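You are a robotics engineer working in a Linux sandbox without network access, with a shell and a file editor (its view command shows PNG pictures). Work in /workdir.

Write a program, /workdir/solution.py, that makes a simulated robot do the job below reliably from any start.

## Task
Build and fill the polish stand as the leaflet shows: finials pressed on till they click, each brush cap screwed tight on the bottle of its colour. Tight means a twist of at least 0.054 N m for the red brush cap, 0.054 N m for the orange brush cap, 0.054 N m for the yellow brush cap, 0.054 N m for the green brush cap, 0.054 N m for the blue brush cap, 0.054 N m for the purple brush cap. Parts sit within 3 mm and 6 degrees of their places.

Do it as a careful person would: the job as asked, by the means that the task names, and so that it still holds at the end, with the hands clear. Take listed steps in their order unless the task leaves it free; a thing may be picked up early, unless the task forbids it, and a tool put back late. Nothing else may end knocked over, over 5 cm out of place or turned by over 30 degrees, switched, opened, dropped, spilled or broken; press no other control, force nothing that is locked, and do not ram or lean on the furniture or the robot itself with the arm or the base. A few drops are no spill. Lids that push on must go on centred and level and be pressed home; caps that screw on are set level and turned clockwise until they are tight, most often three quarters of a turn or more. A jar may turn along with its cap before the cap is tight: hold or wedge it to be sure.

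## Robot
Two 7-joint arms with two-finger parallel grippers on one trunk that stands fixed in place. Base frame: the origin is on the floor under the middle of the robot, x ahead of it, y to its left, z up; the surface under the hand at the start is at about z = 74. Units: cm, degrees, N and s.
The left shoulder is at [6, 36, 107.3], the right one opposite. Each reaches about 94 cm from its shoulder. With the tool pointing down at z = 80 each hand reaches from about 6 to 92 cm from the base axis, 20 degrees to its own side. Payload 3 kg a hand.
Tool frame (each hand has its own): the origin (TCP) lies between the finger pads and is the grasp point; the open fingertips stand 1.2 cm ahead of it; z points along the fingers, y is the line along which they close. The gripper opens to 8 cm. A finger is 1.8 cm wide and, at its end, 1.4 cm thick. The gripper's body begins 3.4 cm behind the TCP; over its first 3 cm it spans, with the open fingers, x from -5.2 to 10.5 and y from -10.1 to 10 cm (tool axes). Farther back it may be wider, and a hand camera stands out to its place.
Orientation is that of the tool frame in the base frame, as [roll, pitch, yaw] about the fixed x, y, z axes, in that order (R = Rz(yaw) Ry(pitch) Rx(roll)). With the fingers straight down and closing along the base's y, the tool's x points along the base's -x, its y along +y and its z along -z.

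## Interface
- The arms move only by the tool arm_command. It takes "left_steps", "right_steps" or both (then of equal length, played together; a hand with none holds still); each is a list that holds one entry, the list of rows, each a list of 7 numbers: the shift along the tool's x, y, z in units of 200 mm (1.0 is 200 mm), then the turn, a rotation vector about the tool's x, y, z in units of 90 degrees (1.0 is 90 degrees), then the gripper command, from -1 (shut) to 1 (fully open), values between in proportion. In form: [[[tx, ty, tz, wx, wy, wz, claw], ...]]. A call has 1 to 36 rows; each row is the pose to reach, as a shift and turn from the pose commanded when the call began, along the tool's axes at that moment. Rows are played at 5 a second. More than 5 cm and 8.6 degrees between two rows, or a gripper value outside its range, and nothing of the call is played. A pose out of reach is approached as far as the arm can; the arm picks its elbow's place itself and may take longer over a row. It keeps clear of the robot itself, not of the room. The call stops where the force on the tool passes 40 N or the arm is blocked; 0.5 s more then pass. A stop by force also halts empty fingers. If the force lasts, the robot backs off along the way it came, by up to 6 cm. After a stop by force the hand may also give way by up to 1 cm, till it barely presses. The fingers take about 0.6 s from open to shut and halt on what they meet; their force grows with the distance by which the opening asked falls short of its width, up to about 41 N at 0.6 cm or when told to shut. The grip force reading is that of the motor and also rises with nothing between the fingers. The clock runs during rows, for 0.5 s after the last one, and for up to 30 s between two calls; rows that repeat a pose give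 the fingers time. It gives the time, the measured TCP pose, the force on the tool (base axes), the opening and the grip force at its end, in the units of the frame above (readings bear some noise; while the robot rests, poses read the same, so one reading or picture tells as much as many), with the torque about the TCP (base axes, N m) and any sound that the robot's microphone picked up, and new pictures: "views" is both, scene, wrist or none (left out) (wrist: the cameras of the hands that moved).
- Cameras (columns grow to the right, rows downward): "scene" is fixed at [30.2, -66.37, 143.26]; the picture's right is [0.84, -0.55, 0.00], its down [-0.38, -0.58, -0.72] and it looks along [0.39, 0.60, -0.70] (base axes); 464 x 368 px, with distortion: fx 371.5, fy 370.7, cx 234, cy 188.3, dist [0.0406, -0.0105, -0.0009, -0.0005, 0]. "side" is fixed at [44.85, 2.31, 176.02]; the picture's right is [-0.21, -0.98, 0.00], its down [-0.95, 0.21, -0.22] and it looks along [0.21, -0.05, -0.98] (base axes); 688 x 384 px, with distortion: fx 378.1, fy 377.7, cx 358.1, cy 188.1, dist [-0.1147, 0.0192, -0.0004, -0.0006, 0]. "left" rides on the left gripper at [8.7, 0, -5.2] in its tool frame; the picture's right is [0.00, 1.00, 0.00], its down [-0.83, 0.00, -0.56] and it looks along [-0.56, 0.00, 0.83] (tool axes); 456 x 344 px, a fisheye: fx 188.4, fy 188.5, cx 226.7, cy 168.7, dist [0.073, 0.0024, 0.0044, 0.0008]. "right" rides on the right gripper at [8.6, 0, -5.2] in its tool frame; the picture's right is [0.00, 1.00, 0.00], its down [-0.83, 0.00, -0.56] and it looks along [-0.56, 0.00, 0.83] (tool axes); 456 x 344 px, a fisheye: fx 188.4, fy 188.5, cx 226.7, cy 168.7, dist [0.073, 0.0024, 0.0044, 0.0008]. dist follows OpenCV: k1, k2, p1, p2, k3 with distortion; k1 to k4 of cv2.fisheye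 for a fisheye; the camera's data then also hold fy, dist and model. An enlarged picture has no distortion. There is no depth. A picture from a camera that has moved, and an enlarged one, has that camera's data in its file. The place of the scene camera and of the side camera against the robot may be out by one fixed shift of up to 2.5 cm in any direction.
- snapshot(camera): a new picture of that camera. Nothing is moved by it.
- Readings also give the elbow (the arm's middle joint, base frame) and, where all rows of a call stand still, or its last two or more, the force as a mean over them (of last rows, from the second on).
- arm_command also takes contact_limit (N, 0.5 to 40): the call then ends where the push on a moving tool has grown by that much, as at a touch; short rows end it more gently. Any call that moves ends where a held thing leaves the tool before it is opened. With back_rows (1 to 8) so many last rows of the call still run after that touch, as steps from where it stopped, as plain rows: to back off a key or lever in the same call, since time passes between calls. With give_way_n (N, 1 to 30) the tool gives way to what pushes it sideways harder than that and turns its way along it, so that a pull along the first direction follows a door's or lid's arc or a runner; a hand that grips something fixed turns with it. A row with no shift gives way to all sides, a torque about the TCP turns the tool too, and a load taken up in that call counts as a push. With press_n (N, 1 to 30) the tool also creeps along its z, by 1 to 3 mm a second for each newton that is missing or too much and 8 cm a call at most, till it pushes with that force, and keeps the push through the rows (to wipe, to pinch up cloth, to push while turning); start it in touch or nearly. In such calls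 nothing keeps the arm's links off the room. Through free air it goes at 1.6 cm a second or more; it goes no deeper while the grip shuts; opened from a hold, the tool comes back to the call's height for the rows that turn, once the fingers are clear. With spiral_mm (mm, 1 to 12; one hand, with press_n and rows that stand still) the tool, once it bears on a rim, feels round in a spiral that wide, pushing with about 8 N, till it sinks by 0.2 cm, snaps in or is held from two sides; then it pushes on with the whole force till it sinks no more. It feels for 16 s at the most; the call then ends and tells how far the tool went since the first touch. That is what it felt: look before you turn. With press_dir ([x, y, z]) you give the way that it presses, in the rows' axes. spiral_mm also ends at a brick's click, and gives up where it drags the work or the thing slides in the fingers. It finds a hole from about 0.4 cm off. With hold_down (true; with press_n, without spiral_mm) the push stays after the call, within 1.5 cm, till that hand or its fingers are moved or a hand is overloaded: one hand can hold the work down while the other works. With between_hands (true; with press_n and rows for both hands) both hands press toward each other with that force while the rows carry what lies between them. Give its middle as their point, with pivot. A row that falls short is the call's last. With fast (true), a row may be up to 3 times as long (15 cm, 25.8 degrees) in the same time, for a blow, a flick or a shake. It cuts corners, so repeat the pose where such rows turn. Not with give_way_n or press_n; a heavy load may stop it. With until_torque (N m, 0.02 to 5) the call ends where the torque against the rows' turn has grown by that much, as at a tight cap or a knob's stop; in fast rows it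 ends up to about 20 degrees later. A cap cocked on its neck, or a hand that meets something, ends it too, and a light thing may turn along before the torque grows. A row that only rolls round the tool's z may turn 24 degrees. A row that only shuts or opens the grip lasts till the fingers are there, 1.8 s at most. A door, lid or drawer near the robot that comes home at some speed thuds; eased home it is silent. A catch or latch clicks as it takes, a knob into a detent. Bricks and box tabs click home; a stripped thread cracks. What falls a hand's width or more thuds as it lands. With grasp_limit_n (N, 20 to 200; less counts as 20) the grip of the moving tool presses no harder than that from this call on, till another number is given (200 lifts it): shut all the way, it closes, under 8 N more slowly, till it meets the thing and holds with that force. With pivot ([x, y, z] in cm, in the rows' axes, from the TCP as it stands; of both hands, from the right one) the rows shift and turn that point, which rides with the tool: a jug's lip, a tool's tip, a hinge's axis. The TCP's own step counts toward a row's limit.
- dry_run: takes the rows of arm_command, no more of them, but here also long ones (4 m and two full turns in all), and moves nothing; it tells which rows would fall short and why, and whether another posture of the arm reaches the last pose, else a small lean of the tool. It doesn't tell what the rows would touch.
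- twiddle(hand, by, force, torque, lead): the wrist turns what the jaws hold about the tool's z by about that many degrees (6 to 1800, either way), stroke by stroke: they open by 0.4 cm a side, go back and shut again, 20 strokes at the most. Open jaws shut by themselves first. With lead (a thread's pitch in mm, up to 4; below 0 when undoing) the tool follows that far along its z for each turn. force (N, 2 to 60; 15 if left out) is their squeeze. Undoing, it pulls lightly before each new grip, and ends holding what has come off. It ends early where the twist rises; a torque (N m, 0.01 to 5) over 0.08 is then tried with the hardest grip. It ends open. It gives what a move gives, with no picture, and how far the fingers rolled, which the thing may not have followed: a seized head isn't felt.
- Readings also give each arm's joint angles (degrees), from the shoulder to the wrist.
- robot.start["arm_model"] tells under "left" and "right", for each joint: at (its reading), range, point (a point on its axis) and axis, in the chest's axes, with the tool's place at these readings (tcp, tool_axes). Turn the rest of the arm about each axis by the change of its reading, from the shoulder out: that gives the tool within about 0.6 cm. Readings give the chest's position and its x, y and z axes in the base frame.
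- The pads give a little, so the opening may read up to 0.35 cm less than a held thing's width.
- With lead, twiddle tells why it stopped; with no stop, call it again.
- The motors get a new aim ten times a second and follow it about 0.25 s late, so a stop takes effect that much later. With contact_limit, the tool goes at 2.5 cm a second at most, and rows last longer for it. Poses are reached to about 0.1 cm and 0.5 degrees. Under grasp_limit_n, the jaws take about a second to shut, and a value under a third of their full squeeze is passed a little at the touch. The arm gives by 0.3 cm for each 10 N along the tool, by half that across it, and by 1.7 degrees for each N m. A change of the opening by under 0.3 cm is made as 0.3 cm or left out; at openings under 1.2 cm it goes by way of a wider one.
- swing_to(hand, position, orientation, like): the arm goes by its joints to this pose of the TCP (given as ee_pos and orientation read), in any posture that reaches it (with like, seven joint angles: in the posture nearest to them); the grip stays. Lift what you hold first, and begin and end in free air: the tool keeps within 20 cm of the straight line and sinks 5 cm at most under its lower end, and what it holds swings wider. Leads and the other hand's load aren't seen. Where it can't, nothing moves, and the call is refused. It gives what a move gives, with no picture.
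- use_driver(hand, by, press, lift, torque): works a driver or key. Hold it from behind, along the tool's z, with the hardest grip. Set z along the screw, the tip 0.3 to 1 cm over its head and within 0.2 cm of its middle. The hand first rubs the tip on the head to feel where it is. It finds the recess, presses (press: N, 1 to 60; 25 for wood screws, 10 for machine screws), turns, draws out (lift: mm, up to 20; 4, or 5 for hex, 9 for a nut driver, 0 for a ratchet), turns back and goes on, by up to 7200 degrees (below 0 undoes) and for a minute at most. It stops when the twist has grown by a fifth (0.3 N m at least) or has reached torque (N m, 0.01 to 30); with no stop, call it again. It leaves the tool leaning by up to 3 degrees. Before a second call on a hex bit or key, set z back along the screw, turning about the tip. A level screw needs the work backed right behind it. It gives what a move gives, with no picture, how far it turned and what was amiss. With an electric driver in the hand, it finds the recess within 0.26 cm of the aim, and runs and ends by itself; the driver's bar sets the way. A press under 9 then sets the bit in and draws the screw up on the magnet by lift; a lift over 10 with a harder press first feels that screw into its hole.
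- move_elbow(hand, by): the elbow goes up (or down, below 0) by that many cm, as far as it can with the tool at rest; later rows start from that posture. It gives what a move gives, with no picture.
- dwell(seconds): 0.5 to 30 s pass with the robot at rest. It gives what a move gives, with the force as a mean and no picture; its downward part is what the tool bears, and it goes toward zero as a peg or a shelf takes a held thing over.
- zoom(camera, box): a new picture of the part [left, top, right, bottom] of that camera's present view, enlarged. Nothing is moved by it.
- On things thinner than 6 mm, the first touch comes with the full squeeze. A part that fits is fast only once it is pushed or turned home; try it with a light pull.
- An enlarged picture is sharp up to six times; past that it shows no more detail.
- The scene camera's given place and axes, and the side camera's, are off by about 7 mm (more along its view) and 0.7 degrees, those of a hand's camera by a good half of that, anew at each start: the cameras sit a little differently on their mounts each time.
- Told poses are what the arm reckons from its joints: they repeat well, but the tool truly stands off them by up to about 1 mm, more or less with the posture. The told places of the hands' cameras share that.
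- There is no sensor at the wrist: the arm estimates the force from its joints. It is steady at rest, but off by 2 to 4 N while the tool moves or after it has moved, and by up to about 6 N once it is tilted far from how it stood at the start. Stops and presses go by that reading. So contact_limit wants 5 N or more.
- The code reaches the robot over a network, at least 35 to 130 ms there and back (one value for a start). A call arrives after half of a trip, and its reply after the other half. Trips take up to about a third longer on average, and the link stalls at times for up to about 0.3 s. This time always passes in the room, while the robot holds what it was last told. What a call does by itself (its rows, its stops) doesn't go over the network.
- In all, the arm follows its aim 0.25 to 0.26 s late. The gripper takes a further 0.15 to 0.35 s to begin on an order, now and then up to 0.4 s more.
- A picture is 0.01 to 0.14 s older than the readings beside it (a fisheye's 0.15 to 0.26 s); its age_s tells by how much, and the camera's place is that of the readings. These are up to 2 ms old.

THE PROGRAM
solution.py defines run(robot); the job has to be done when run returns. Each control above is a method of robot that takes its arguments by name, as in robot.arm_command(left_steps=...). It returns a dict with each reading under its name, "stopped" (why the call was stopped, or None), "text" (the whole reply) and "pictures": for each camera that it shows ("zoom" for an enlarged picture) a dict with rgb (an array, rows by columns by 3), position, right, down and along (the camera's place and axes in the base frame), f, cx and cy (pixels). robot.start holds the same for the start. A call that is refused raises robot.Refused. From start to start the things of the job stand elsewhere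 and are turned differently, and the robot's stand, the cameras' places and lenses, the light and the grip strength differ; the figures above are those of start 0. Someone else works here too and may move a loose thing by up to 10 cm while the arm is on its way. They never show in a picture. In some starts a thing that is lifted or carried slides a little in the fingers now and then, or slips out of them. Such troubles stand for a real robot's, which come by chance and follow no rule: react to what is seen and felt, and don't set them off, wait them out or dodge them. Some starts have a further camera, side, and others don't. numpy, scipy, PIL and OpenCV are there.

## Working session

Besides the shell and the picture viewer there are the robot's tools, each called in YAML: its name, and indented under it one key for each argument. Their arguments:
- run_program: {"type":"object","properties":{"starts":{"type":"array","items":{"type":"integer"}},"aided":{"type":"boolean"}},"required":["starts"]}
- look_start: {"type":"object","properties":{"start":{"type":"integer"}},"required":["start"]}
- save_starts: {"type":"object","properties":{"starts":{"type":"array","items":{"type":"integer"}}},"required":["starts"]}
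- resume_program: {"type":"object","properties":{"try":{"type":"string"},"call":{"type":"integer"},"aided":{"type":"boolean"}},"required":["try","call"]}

Start 0 reads:
time_s: 0.0
left_ee_pos: [57.85, 32.49, 100.47]
left_orientation: [180.0, 0.0, 180.0]
left_contact_force: [0.0, 0.0, 0.0]
left_ft_torque: [0.0, 0.0, 0.0]
left_finger_gap: 8.0
left_grip_force: 0.1
left_joint angles: [2.6, -0.2, 1.2, 129.2, 0.0, 51.0, 3.9]
left_elbow: [14.08, 35.38, 138.9]
right_ee_pos: [63.41, -28.6, 104.76]
right_orientation: [-179.9, 0.1, 179.9]
right_contact_force: [0.0, 0.0, 0.0]
right_ft_torque: [0.0, 0.0, 0.0]
right_finger_gap: 8.0
right_grip_force: 0.0
right_joint angles: [5.6, 6.4, 1.8, 114.0, -0.3, 59.5, 7.6]
right_elbow: [17.69, -34.6, 137.79]
chest position: [0.01, -0.01, 107.31]
chest axes: [[1.0, 0.0, 0.0], [0.0, 1.0, 0.0], [0.0, 0.0, 1.0]]
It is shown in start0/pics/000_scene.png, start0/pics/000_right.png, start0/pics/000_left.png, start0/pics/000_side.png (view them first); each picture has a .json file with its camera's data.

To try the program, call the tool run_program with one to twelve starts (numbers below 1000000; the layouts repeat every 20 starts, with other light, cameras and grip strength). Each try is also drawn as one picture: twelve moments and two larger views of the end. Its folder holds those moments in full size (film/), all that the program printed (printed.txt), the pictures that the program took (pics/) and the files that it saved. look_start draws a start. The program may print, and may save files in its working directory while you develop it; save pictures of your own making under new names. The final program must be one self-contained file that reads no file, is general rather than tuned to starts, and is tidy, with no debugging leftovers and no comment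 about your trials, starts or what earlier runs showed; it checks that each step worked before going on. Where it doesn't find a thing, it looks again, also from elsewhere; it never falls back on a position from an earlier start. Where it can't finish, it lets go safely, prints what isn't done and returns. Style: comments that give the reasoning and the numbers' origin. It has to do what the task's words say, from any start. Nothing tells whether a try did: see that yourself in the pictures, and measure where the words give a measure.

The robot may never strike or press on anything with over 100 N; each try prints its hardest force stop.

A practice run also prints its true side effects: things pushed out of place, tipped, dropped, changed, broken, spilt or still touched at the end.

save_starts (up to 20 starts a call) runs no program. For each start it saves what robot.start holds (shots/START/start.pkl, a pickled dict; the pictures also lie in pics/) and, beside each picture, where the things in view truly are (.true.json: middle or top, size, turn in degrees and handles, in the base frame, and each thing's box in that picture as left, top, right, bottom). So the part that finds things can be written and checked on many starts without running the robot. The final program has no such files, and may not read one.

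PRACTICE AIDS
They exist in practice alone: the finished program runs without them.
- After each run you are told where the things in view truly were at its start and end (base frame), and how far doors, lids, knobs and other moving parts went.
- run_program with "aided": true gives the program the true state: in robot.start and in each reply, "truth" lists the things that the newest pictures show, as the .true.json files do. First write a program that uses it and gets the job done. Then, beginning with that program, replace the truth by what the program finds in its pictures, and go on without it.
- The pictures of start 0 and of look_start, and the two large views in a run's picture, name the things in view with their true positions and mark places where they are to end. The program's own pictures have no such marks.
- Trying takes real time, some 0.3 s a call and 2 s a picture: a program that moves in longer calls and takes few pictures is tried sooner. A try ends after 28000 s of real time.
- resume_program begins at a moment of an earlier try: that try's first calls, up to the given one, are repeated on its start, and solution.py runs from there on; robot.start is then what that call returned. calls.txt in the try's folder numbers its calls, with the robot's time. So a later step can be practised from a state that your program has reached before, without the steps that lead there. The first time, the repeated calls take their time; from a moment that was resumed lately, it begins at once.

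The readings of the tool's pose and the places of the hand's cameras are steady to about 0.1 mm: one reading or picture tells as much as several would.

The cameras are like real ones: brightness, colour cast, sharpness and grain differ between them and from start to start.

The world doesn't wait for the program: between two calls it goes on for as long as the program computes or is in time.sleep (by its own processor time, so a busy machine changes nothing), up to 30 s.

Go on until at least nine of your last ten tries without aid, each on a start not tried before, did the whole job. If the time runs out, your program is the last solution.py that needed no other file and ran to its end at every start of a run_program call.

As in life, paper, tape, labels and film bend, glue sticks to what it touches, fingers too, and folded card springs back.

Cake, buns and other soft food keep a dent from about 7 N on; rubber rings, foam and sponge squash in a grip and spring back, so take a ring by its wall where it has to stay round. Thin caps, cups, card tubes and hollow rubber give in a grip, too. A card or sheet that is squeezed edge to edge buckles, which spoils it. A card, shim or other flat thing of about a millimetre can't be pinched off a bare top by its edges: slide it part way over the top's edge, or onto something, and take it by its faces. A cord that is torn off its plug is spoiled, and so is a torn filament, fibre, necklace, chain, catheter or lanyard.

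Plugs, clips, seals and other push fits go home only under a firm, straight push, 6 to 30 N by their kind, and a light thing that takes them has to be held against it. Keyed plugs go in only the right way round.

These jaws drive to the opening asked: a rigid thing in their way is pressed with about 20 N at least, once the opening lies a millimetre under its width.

```bash
cd /workdir; ls -laR . | head -50; for f in start0/pics/*.json; do echo $f; cat $f; echo; done; nproc; free -g; python3 -V; pip list 2>/dev/null
```

```text
.:
total 16
drwxr-xr-x  4 agent agent 4096 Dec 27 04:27 .
drwxr-xr-x 22 root  root  4096 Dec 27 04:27 ..
drwxr-xr-x  2 agent agent 4096 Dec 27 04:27 pics
drwxr-xr-x  3 agent agent 4096 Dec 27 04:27 start0

./pics:
total 8
drwxr-xr-x 2 agent agent 4096 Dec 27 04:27 .
drwxr-xr-x 4 agent agent 4096 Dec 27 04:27 ..

./start0:
total 12
drwxr-xr-x 3 agent agent 4096 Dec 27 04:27 .
drwxr-xr-x 4 agent agent 4096 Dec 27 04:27 ..
drwxr-xr-x 2 agent agent 4096 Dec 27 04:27 pics

./start0/pics:
total 1124
drwxr-xr-x 2 agent agent   4096 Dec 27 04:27 .
drwxr-xr-x 3 agent agent   4096 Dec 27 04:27 ..
-rw-r--r-- 1 agent agent    265 Jan  1  1970 000_left.json
-rw-r--r-- 1 agent agent 266583 Jan  1  1970 000_left.png
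-rw-r--r-- 1 agent agent    268 Jan  1  1970 000_right.json
-rw-r--r-- 1 agent agent 214383 Jan  1  1970 000_right.png
-rw-r--r-- 1 agent agent    275 Jan  1  1970 000_scene.json
-rw-r--r-- 1 agent agent 278397 Jan  1  1970 000_scene.png
-rw-r--r-- 1 agent agent    275 Jan  1  1970 000_side.json
-rw-r--r-- 1 agent agent 357632 Jan  1  1970 000_side.png
start0/pics/000_left.json
{"position": [49.19, 32.47, 105.59], "right": [-0.0009, 1.0, 0.0006], "down": [0.827, 0.0004, 0.5622], "along": [0.5622, 0.0009, -0.827], "f": 188.4, "cx": 226.7, "cy": 168.7, "fy": 188.5, "dist": [0.073, 0.0024, 0.0044, 0.0008], "model": "fisheye", "age_s": 0.192}
start0/pics/000_right.json
{"position": [54.69, -28.51, 109.88], "right": [0.0005, 1.0, -0.0004], "down": [0.8257, -0.0002, 0.564], "along": [0.564, -0.0005, -0.8257], "f": 188.4, "cx": 226.7, "cy": 168.7, "fy": 188.5, "dist": [0.073, 0.0024, 0.0044, 0.0008], "model": "fisheye", "age_s": 0.176}
start0/pics/000_scene.json
{"position": [30.2, -66.37, 143.26], "right": [0.8353, -0.5499, 0.0], "down": [-0.3836, -0.5826, -0.7165], "along": [0.394, 0.5985, -0.6976], "f": 371.5, "cx": 234.0, "cy": 188.3, "fy": 370.7, "dist": [0.0406, -0.0105, -0.0009, -0.0005, 0], "model": "radial", "age_s": 0.064}
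start0/pics/000_side.json
{"position": [44.85, 2.31, 176.02], "right": [-0.2139, -0.9769, 0.0], "down": [-0.9536, 0.2088, -0.217], "along": [0.2119, -0.0464, -0.9762], "f": 378.1, "cx": 358.1, "cy": 188.1, "fy": 377.7, "dist": [-0.1147, 0.0192, -0.0004, -0.0006, 0], "model": "radial", "age_s": 0.091}
2
               total        used        free      shared  buff/cache   available
Mem:               3           0           3           0           0           3
Swap:              0           0           0
Python 3.13.15
```

View /workdir/start0/pics/000_scene.png

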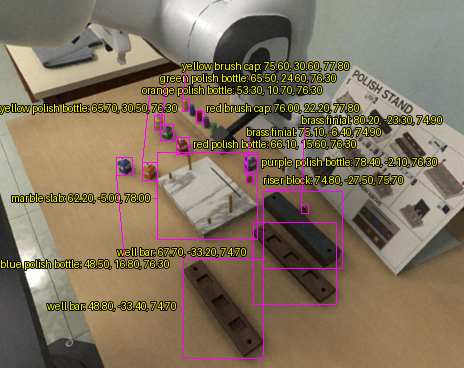

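View /workdir/start0/pics/000_side.png

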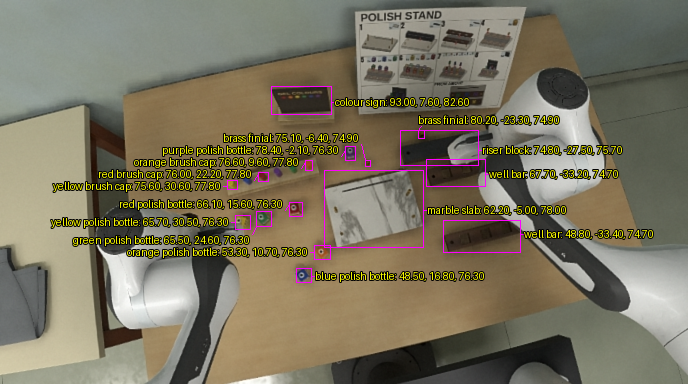

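View /workdir/start0/pics/000_left.png

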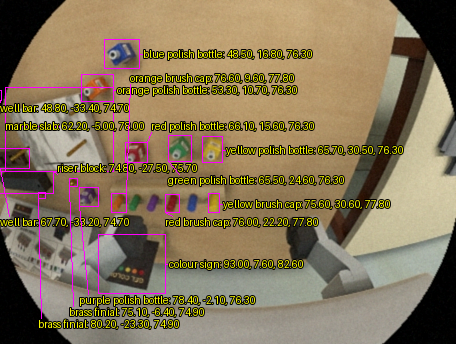

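View /workdir/start0/pics/000_right.png

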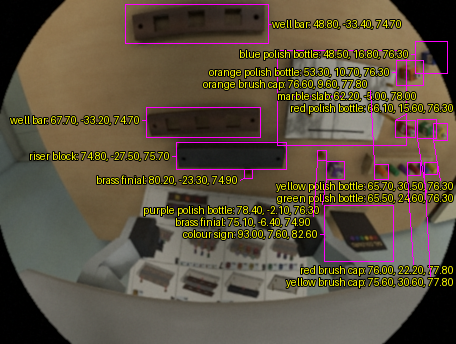

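save_starts:
  starts: [0,1,2,3,4,5,6,7,8,9,10,11,12,13,14,15,16,17,18,19]

```text
shots/0: start.pkl, pics/000_scene.true.json, pics/000_right.true.json, pics/000_left.true.json, pics/000_side.true.json
shots/1: start.pkl, pics/000_scene.true.json, pics/000_right.true.json, pics/000_left.true.json, pics/000_side.true.json
shots/2: start.pkl, pics/000_scene.true.json, pics/000_right.true.json, pics/000_left.true.json, pics/000_side.true.json
shots/3: start.pkl, pics/000_scene.true.json, pics/000_right.true.json, pics/000_left.true.json, pics/000_side.true.json
shots/4: start.pkl, pics/000_scene.true.json, pics/000_right.true.json, pics/000_left.true.json, pics/000_side.true.json
shots/5: start.pkl, pics/000_scene.true.json, pics/000_right.true.json, pics/000_left.true.json, pics/000_side.true.json
shots/6: start.pkl, pics/000_scene.true.json, pics/000_right.true.json, pics/000_left.true.json, pics/000_side.true.json
shots/7: start.pkl, pics/000_scene.true.json, pics/000_right.true.json, pics/000_left.true.json, pics/000_side.true.json
shots/8: start.pkl, pics/000_scene.true.json, pics/000_right.true.json, pics/000_left.true.json, pics/000_side.true.json
shots/9: start.pkl, pics/000_scene.true.json, pics/000_right.true.json, pics/000_left.true.json, pics/000_side.true.json
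shots/10: start.pkl, pics/000_scene.true.json, pics/000_right.true.json, pics/000_left.true.json, pics/000_side.true.json
shots/11: start.pkl, pics/000_scene.true.json, pics/000_right.true.json, pics/000_left.true.json, pics/000_side.true.json
shots/12: start.pkl, pics/000_scene.true.json, pics/000_right.true.json, pics/000_left.true.json, pics/000_side.true.json
shots/13: start.pkl, pics/000_scene.true.json, pics/000_right.true.json, pics/000_left.true.json, pics/000_side.true.json
shots/14: start.pkl, pics/000_scene.true.json, pics/000_right.true.json, pics/000_left.true.json, pics/000_side.true.json
shots/15: start.pkl, pics/000_scene.true.json, pics/000_right.true.json, pics/000_left.true.json, pics/000_side.true.json
shots/16: start.pkl, pics/000_scene.true.json, pics/000_right.true.json, pics/000_left.true.json, pics/000_side.true.json
shots/17: start.pkl, pics/000_scene.true.json, pics/000_right.true.json, pics/000_left.true.json, pics/000_side.true.json
shots/18: start.pkl, pics/000_scene.true.json, pics/000_right.true.json, pics/000_left.true.json, pics/000_side.true.json
shots/19: start.pkl, pics/000_scene.true.json, pics/000_right.true.json, pics/000_left.true.json, pics/000_side.true.json
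```

```bash
cd /workdir; python3 -c "
import numpy, scipy, cv2, PIL
print(numpy.__version__, scipy.__version__, cv2.__version__, PIL.__version__)
try:
    import matplotlib; print('mpl')
except Exception as e: print(e)
"; ls -R shots | head -40
```

```text
2.3.5 1.16.1 4.12.0 12.3.0
No module named 'matplotlib'
shots:
0
1
10
11
12
13
14
15
16
17
18
19
2
3
4
5
6
7
8
9

shots/0:
pics
start.pkl

shots/0/pics:
000_left.json
000_left.png
000_left.true.json
000_right.json
000_right.png
000_right.true.json
000_scene.json
000_scene.png
000_scene.true.json
000_side.json
000_side.png
000_side.true.json
```

```bash
cd /workdir; for f in shots/0/pics/*true.json; do echo $f; cat $f; echo; done; python3 -c "
import pickle
s=pickle.load(open('shots/0/start.pkl','rb'))
for k,v in s.items():
    if k=='pictures':
        for c,p in v.items(): print(c,{a:(b if a!='rgb' else b.shape) for a,b in p.items()})
    else: print(k,v)
"
```

```text
shots/0/pics/000_left.true.json
{"time_s": 0.0, "things": [{"name": "marble slab", "centre": [62.2, -5.0, 78.0], "size": [23.6, 16.0, 8.0], "yaw": -88.0, "tilt": 0, "foot_top_z": [74.0, 82.0], "box": [5, 87, 113, 171]}, {"name": "riser block", "centre": [74.8, -27.5, 75.7], "size": [22.4, 4.6, 3.4], "yaw": -90.0, "tilt": 0, "foot_top_z": [74.0, 77.4], "box": [-2, 171, 53, 193]}, {"name": "well bar", "centre": [48.8, -33.4, 74.7], "size": [22.4, 4.6, 1.4], "yaw": -88.0, "tilt": 0, "foot_top_z": [74.0, 75.4], "box": [-5, 90, 1, 100]}, {"name": "well bar", "centre": [67.7, -33.2, 74.7], "size": [22.4, 4.6, 1.4], "yaw": -88.0, "tilt": 0, "foot_top_z": [74.0, 75.4], "box": [-10, 148, 29, 168]}, {"name": "colour sign", "centre": [93.0, 7.6, 82.6], "size": [14.0, 0.4, 16.5], "yaw": -100.0, "tilt": 0, "foot_top_z": [74.4, 90.9], "box": [98, 234, 165, 293]},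 {"name": "red polish bottle", "centre": [66.1, 15.6, 76.3], "size": [2.6, 2.6, 4.7], "yaw": -91.0, "tilt": 0, "foot_top_z": [74.0, 78.7], "box": [125, 142, 147, 162]}, {"name": "orange polish bottle", "centre": [53.3, 10.7, 76.3], "size": [2.6, 2.6, 4.7], "yaw": -63.0, "tilt": 0, "foot_top_z": [74.0, 78.7], "box": [81, 74, 113, 101]}, {"name": "yellow polish bottle", "centre": [65.7, 30.5, 76.3], "size": [2.6, 2.6, 4.7], "yaw": -117.0, "tilt": 0, "foot_top_z": [74.0, 78.7], "box": [202, 136, 222, 162]}, {"name": "green polish bottle", "centre": [65.5, 24.6, 76.3], "size": [2.6, 2.6, 4.7], "yaw": -60.0, "tilt": 0, "foot_top_z": [74.0, 78.7], "box": [168, 135, 191, 161]}, {"name": "blue polish bottle", "centre": [48.5, 16.8, 76.3], "size": [2.6, 2.6, 4.7], "yaw": -67.0, "tilt": 0, "foot_top_z": [74.0, 78.7], "box": [104, 39, 139, 68]}, {"name": "purple polish bottle", "centre": [78.4, -2.1, 76.3], "size": [2.6, 2.6, 4.7], "yaw": -92.0, "tilt": 0, "foot_top_z": [74.0, 78.7], "box": [79, 187, 98, 206]}, {"name": "brass finial", "centre": [75.1, -6.4, 74.9], "size": [1.6, 1.6, 1.9], "yaw": -79.0, "tilt": 0, "foot_top_z": [74.0, 75.9], "box": [69, 178, 77, 186]}, {"name": "brass finial", "centre": [80.2, -23.3, 74.9], "size": [1.6, 1.6, 1.9], "yaw": -62.0, "tilt": 0, "foot_top_z": [74.0, 75.9], "box": [38, 192, 45, 198]}, {"name": "red brush cap", "centre": [76.0, 22.2, 77.8], "size": [1.8, 1.8, 6.4], "yaw": -87.0, "tilt": 0, "foot_top_z": [74.6, 81.0], "box": [165, 194, 179, 212]}, {"name": "orange brush cap", "centre": [76.6, 9.6, 77.8], "size": [1.8, 1.8, 6.4], "yaw": -87.0, "tilt": 0, "foot_top_z": [74.6, 81.0], "box": [111, 193, 126, 212]}, {"name": "yellow brush cap", "centre": [75.6, 30.6, 77.8], "size": [1.8, 1.8, 6.4], "yaw": -87.0, "tilt": 0, "foot_top_z": [74.6, 81.0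], "box": [208, 193, 219, 212]}]}
shots/0/pics/000_right.true.json
{"time_s": 0.0, "things": [{"name": "marble slab", "centre": [62.2, -5.0, 78.0], "size": [23.6, 16.0, 8.0], "yaw": -88.0, "tilt": 0, "foot_top_z": [74.0, 82.0], "box": [277, 50, 406, 145]}, {"name": "riser block", "centre": [74.8, -27.5, 75.7], "size": [22.4, 4.6, 3.4], "yaw": -90.0, "tilt": 0, "foot_top_z": [74.0, 77.4], "box": [176, 142, 286, 169]}, {"name": "well bar", "centre": [48.8, -33.4, 74.7], "size": [22.4, 4.6, 1.4], "yaw": -88.0, "tilt": 0, "foot_top_z": [74.0, 75.4], "box": [125, 4, 268, 43]}, {"name": "well bar", "centre": [67.7, -33.2, 74.7], "size": [22.4, 4.6, 1.4], "yaw": -88.0, "tilt": 0, "foot_top_z": [74.0, 75.4], "box": [146, 107, 260, 137]}, {"name": "colour sign", "centre": [93.0, 7.6, 82.6], "size": [14.0, 0.4, 16.5], "yaw": -100.0, "tilt": 0, "foot_top_z": [74.4, 90.9], "box": [324, 205, 393, 261]}, {"name": "red polish bottle", "centre": [66.1, 15.6, 76.3], "size": [2.6, 2.6, 4.7], "yaw": -91.0, "tilt": 0, "foot_top_z": [74.0, 78.7], "box": [395, 120, 415, 137]}, {"name": "orange polish bottle", "centre": [53.3, 10.7, 76.3], "size": [2.6, 2.6, 4.7], "yaw": -63.0, "tilt": 0, "foot_top_z": [74.0, 78.7], "box": [396, 60, 423, 85]}, {"name": "yellow polish bottle", "centre": [65.7, 30.5, 76.3], "size": [2.6, 2.6, 4.7], "yaw": -117.0, "tilt": 0, "foot_top_z": [74.0, 78.7], "box": [433, 123, 447, 140]}, {"name": "green polish bottle", "centre": [65.5, 24.6, 76.3], "size": [2.6, 2.6, 4.7], "yaw": -60.0, "tilt": 0, "foot_top_z": [74.0, 78.7], "box": [417, 119, 436, 138]}, {"name": "blue polish bottle", "centre": [48.5, 16.8, 76.3], "size": [2.6, 2.6, 4.7], "yaw": -67.0, "tilt": 0, "foot_top_z": [74.0, 78.7], "box": [415, 41, 447, 73]}, {"name": "purple polish bottle", "centre": [78.4, -2.1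, 76.3], "size": [2.6, 2.6, 4.7], "yaw": -92.0, "tilt": 0, "foot_top_z": [74.0, 78.7], "box": [326, 161, 344, 179]}, {"name": "brass finial", "centre": [75.1, -6.4, 74.9], "size": [1.6, 1.6, 1.9], "yaw": -79.0, "tilt": 0, "foot_top_z": [74.0, 75.9], "box": [317, 150, 326, 160]}, {"name": "brass finial", "centre": [80.2, -23.3, 74.9], "size": [1.6, 1.6, 1.9], "yaw": -62.0, "tilt": 0, "foot_top_z": [74.0, 75.9], "box": [244, 169, 252, 178]}, {"name": "red brush cap", "centre": [76.0, 22.2, 77.8], "size": [1.8, 1.8, 6.4], "yaw": -87.0, "tilt": 0, "foot_top_z": [74.6, 81.0], "box": [407, 162, 420, 175]}, {"name": "orange brush cap", "centre": [76.6, 9.6, 77.8], "size": [1.8, 1.8, 6.4], "yaw": -87.0, "tilt": 0, "foot_top_z": [74.6, 81.0], "box": [374, 164, 388, 179]}, {"name": "yellow brush cap", "centre": [75.6, 30.6, 77.8], "size": [1.8, 1.8, 6.4], "yaw": -87.0, "tilt": 0, "foot_top_z": [74.6, 81.0], "box": [424, 162, 437, 174]}]}
shots/0/pics/000_scene.true.json
{"time_s": 0.0, "things": [{"name": "marble slab", "centre": [62.2, -5.0, 78.0], "size": [23.6, 16.0, 8.0], "yaw": -88.0, "tilt": 0, "foot_top_z": [74.0, 82.0], "box": [157, 152, 257, 239]}, {"name": "riser block", "centre": [74.8, -27.5, 75.7], "size": [22.4, 4.6, 3.4], "yaw": -90.0, "tilt": 0, "foot_top_z": [74.0, 77.4], "box": [263, 191, 342, 268]}, {"name": "well bar", "centre": [48.8, -33.4, 74.7], "size": [22.4, 4.6, 1.4], "yaw": -88.0, "tilt": 0, "foot_top_z": [74.0, 75.4], "box": [183, 259, 263, 358]}, {"name": "well bar", "centre": [67.7, -33.2, 74.7], "size": [22.4, 4.6, 1.4], "yaw": -88.0, "tilt": 0, "foot_top_z": [74.0, 75.4], "box": [253, 222, 336, 304]}, {"name": "colour sign", "centre": [93.0, 7.6, 82.6], "size": [14.0, 0.4, 16.5], "yaw": -100.0, "tilt": 0, "foot_top_z": [74.4, 90.9]}, {"name": "red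 polish bottle", "centre": [66.1, 15.6, 76.3], "size": [2.6, 2.6, 4.7], "yaw": -91.0, "tilt": 0, "foot_top_z": [74.0, 78.7], "box": [176, 137, 189, 154]}, {"name": "orange polish bottle", "centre": [53.3, 10.7, 76.3], "size": [2.6, 2.6, 4.7], "yaw": -63.0, "tilt": 0, "foot_top_z": [74.0, 78.7], "box": [142, 162, 157, 180]}, {"name": "yellow polish bottle", "centre": [65.7, 30.5, 76.3], "size": [2.6, 2.6, 4.7], "yaw": -117.0, "tilt": 0, "foot_top_z": [74.0, 78.7], "box": [154, 115, 164, 130]}, {"name": "green polish bottle", "centre": [65.5, 24.6, 76.3], "size": [2.6, 2.6, 4.7], "yaw": -60.0, "tilt": 0, "foot_top_z": [74.0, 78.7], "box": [160, 124, 173, 140]}, {"name": "blue polish bottle", "centre": [48.5, 16.8, 76.3], "size": [2.6, 2.6, 4.7], "yaw": -67.0, "tilt": 0, "foot_top_z": [74.0, 78.7], "box": [116, 157, 132, 175]}, {"name": "purple polish bottle", "centre": [78.4, -2.1, 76.3], "size": [2.6, 2.6, 4.7], "yaw": -92.0, "tilt": 0, "foot_top_z": [74.0, 78.7], "box": [244, 154, 257, 172]}, {"name": "brass finial", "centre": [75.1, -6.4, 74.9], "size": [1.6, 1.6, 1.9], "yaw": -79.0, "tilt": 0, "foot_top_z": [74.0, 75.9], "box": [246, 175, 253, 183]}, {"name": "brass finial", "centre": [80.2, -23.3, 74.9], "size": [1.6, 1.6, 1.9], "yaw": -62.0, "tilt": 0, "foot_top_z": [74.0, 75.9], "box": [301, 204, 308, 213]}, {"name": "red brush cap", "centre": [76.0, 22.2, 77.8], "size": [1.8, 1.8, 6.4], "yaw": -87.0, "tilt": 0, "foot_top_z": [74.6, 81.0], "box": [196, 110, 202, 123]}, {"name": "orange brush cap", "centre": [76.6, 9.6, 77.8], "size": [1.8, 1.8, 6.4], "yaw": -87.0, "tilt": 0, "foot_top_z": [74.6, 81.0]}, {"name": "yellow brush cap", "centre": [75.6, 30.6, 77.8], "size": [1.8, 1.8, 6.4], "yaw": -87.0, "tilt": 0, "foot_top_z": [74.6, 81.0], "box": [182, 99, 189, 111]}]}
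shots/0/pics/000_side.true.json
{"time_s": 0.0, "things": [{"name": "marble slab", "centre": [62.2, -5.0, 78.0], "size": [23.6, 16.0, 8.0], "yaw": -88.0, "tilt": 0, "foot_top_z": [74.0, 82.0], "box": [324, 170, 423, 247]}, {"name": "riser block", "centre": [74.8, -27.5, 75.7], "size": [22.4, 4.6, 3.4], "yaw": -90.0, "tilt": 0, "foot_top_z": [74.0, 77.4], "box": [400, 130, 478, 165]}, {"name": "well bar", "centre": [48.8, -33.4, 74.7], "size": [22.4, 4.6, 1.4], "yaw": -88.0, "tilt": 0, "foot_top_z": [74.0, 75.4], "box": [443, 220, 520, 252]}, {"name": "well bar", "centre": [67.7, -33.2, 74.7], "size": [22.4, 4.6, 1.4], "yaw": -88.0, "tilt": 0, "foot_top_z": [74.0, 75.4], "box": [426, 159, 485, 186]}, {"name": "colour sign", "centre": [93.0, 7.6, 82.6], "size": [14.0, 0.4, 16.5], "yaw": -100.0, "tilt": 0, "foot_top_z": [74.4, 90.9], "box": [271, 86, 331, 114]}, {"name": "red polish bottle", "centre": [66.1, 15.6, 76.3], "size": [2.6, 2.6, 4.7], "yaw": -91.0, "tilt": 0, "foot_top_z": [74.0, 78.7], "box": [289, 202, 302, 216]}, {"name": "orange polish bottle", "centre": [53.3, 10.7, 76.3], "size": [2.6, 2.6, 4.7], "yaw": -63.0, "tilt": 0, "foot_top_z": [74.0, 78.7], "box": [314, 245, 330, 259]}, {"name": "yellow polish bottle", "centre": [65.7, 30.5, 76.3], "size": [2.6, 2.6, 4.7], "yaw": -117.0, "tilt": 0, "foot_top_z": [74.0, 78.7], "box": [235, 215, 250, 229]}, {"name": "green polish bottle", "centre": [65.5, 24.6, 76.3], "size": [2.6, 2.6, 4.7], "yaw": -60.0, "tilt": 0, "foot_top_z": [74.0, 78.7], "box": [256, 211, 271, 226]}, {"name": "blue polish bottle", "centre": [48.5, 16.8, 76.3], "size": [2.6, 2.6, 4.7], "yaw": -67.0, "tilt": 0, "foot_top_z": [74.0, 78.7], "box": [296, 268, 311, 282]}, {"name": "purple polish bottle", "centre": [78.4, -2.1, 76.3], "size": [2.6, 2.6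, 4.7], "yaw": -92.0, "tilt": 0, "foot_top_z": [74.0, 78.7], "box": [345, 146, 355, 160]}, {"name": "brass finial", "centre": [75.1, -6.4, 74.9], "size": [1.6, 1.6, 1.9], "yaw": -79.0, "tilt": 0, "foot_top_z": [74.0, 75.9], "box": [365, 160, 370, 166]}, {"name": "brass finial", "centre": [80.2, -23.3, 74.9], "size": [1.6, 1.6, 1.9], "yaw": -62.0, "tilt": 0, "foot_top_z": [74.0, 75.9], "box": [418, 130, 424, 138]}, {"name": "red brush cap", "centre": [76.0, 22.2, 77.8], "size": [1.8, 1.8, 6.4], "yaw": -87.0, "tilt": 0, "foot_top_z": [74.6, 81.0], "box": [258, 172, 268, 181]}, {"name": "orange brush cap", "centre": [76.6, 9.6, 77.8], "size": [1.8, 1.8, 6.4], "yaw": -87.0, "tilt": 0, "foot_top_z": [74.6, 81.0], "box": [305, 160, 312, 170]}, {"name": "yellow brush cap", "centre": [75.6, 30.6, 77.8], "size": [1.8, 1.8, 6.4], "yaw": -87.0, "tilt": 0, "foot_top_z": [74.6, 81.0], "box": [227, 180, 237, 189]}]}
stopped None
text time_s: 0.0
left_ee_pos: [57.85, 32.49, 100.47]
left_orientation: [180.0, 0.0, 180.0]
left_contact_force: [0.0, 0.0, 0.0]
left_ft_torque: [0.0, 0.0, 0.0]
left_finger_gap: 8.0
left_grip_force: 0.1
left_joint angles: [2.6, -0.2, 1.2, 129.2, 0.0, 51.0, 3.9]
left_elbow: [14.08, 35.38, 138.9]
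right_ee_pos: [63.41, -28.6, 104.76]
right_orientation: [-179.9, 0.1, 179.9]
right_contact_force: [0.0, 0.0, 0.0]
right_ft_torque: [0.0, 0.0, 0.0]
right_finger_gap: 8.0
right_grip_force: 0.0
right_joint angles: [5.6, 6.4, 1.8, 114.0, -0.3, 59.5, 7.6]
right_elbow: [17.69, -34.6, 137.79]
chest position: [0.01, -0.01, 107.31]
chest axes: [[1.0, 0.0, 0.0], [0.0, 1.0, 0.0], [0.0, 0.0, 1.0]]
time_s 0.0
left_ee_pos [57.85, 32.49, 100.47]
left_orientation [180.0, 0.0, 180.0]
left_contact_force [0.0, 0.0, 0.0]
left_ft_torque [0.0, 0.0, 0.0]
left_finger_gap 8.0
left_grip_force 0.1
left_joint angles [2.6, -0.2, 1.2, 129.2, 0.0, 51.0, 3.9]
left_elbow [14.08, 35.38, 138.9]
right_ee_pos [63.41, -28.6, 104.76]
right_orientation [-179.9, 0.1, 179.9]
right_contact_force [0.0, 0.0, 0.0]
right_ft_torque [0.0, 0.0, 0.0]
right_finger_gap 8.0
right_grip_force 0.0
right_joint angles [5.6, 6.4, 1.8, 114.0, -0.3, 59.5, 7.6]
right_elbow [17.69, -34.6, 137.79]
chest position [0.01, -0.01, 107.31]
chest axes [[1.0, 0.0, 0.0], [0.0, 1.0, 0.0], [0.0, 0.0, 1.0]]
scene {'position': array([ 30.2 , -66.37, 143.26]), 'right': array([ 0.8353, -0.5499,  0.    ]), 'down': array([-0.3836, -0.5826, -0.7165]), 'along': array([ 0.394 ,  0.5985, -0.6976]), 'f': 371.5, 'cx': 234.0, 'cy': 188.3, 'fy': 370.7, 'dist': array([ 0.0406, -0.0105, -0.0009, -0.0005,  0.    ]), 'model': 'radial', 'age_s': 0.064, 'rgb': (368, 464, 3)}
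right {'position': array([ 54.69, -28.51, 109.88]), 'right': array([ 5.e-04,  1.e+00, -4.e-04]), 'down': array([ 8.257e-01, -2.000e-04,  5.640e-01]), 'along': array([ 5.640e-01, -5.000e-04, -8.257e-01]), 'f': 188.4, 'cx': 226.7, 'cy': 168.7, 'fy': 188.5, 'dist': array([0.073 , 0.0024, 0.0044, 0.0008]), 'model': 'fisheye', 'age_s': 0.176, 'rgb': (344, 456, 3)}
left {'position': array([ 49.19,  32.47, 105.59]), 'right': array([-9.e-04,  1.e+00,  6.e-04]), 'down': array([8.270e-01, 4.000e-04, 5.622e-01]), 'along': array([ 0.5622,  0.0009, -0.827 ]), 'f': 188.4, 'cx': 226.7, 'cy': 168.7, 'fy': 188.5, 'dist': array([0.073 , 0.0024, 0.0044, 0.0008]), 'model': 'fisheye', 'age_s': 0.192, 'rgb': (344, 456, 3)}
side {'position': array([ 44.85,   2.31, 176.02]), 'right': array([-0.2139, -0.9769,  0.    ]), 'down': array([-0.9536,  0.2088, -0.217 ]), 'along': array([ 0.2119, -0.0464, -0.9762]), 'f': 378.1, 'cx': 358.1, 'cy': 188.1, 'fy': 377.7, 'dist': array([-0.1147,  0.0192, -0.0004, -0.0006,  0.    ]), 'model': 'radial', 'age_s': 0.091, 'rgb': (384, 688, 3)}
arm_model {'left': {'at': [2.62, -0.21, 1.25, 129.24, 0.0, 50.98, 3.89], 'range': [[-164.0, 164.0], [-99.0, 99.0], [-164.0, 164.0], [6.0, 174.0], [-164.0, 164.0], [-33.0, 179.0], [-209.0, 119.0]], 'point': [[6.0, 36.0, 0.0], [6.0, 36.0, 0.0], [5.88, 36.01, 31.6], [14.11, 35.45, 31.63], [49.06, 33.09, 13.86], [49.06, 33.09, 13.86], [57.84, 32.49, 3.16]], 'axis': [[0.0, 0.0, -1.0], [0.0458, 0.999, 0.0], [0.0037, -0.0002, -1.0], [0.0675, 0.9977, 0.0001], [-0.7751, 0.0524, 0.6297], [0.0675, 0.9977, 0.0001], [0.0002, -0.0001, 1.0]], 'slides': [False, False, False, False, False, False, False], 'tcp': [57.84, 32.49, -6.84], 'tool_axes': [[-1.0, -0.0003, 0.0002], [-0.0003, 1.0, 0.0001], [-0.0002, 0.0001, -1.0]]}, 'right': {'at': [5.59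, 6.45, 1.81, 113.97, -0.32, 59.49, 7.61], 'range': [[-164.0, 164.0], [-99.0, 99.0], [-164.0, 164.0], [6.0, 174.0], [-164.0, 164.0], [-33.0, 179.0], [-209.0, 119.0]], 'point': [[6.0, -36.0, 0.0], [6.0, -36.0, 0.0], [9.53, -35.65, 31.4], [17.66, -34.6, 30.47], [54.64, -29.75, 18.15], [54.64, -29.75, 18.15], [63.38, -28.61, 7.46]], 'axis': [[0.0, 0.0, 1.0], [-0.0974, 0.9952, 0.0], [0.1118, 0.0109, 0.9937], [-0.1287, 0.9917, 0.0036], [0.855, 0.1128, -0.5062], [-0.1315, 0.9913, -0.0013], [0.0019, -0.0011, -1.0]], 'slides': [False, False, False, False, False, False, False], 'tcp': [63.4, -28.62, -2.54], 'tool_axes': [[-1.0, 0.001, -0.0019], [0.001, 1.0, -0.0011], [0.0019, -0.0011, -1.0]]}}
```

```bash
cd /workdir; mkdir -p v; python3 -c "
import cv2,numpy as np
for name,rng in (('a',range(0,6)),('b',range(6,12)),('c',range(12,20))):
    ims=[cv2.imread(f'shots/{i}/pics/000_side.png') for i in rng]
    print([None if im is None else im.shape for im in ims])
    ims=[cv2.resize(im,(688,384)) for im in ims]
    rows=[np.hstack(ims[i:i+2]) for i in range(0,len(ims),2)]
    cv2.imwrite(f'v/side_{name}.png',np.vstack(rows))
"
```

```text
[(384, 688, 3), (384, 688, 3), (384, 688, 3), (384, 688, 3), (384, 688, 3), (384, 688, 3)]
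[(384, 688, 3), (384, 688, 3), (384, 688, 3), (384, 688, 3), (384, 688, 3), (384, 688, 3)]
[(384, 688, 3), (384, 688, 3), (384, 688, 3), (384, 688, 3), (384, 688, 3), (384, 688, 3), (384, 688, 3), (384, 688, 3)]
```

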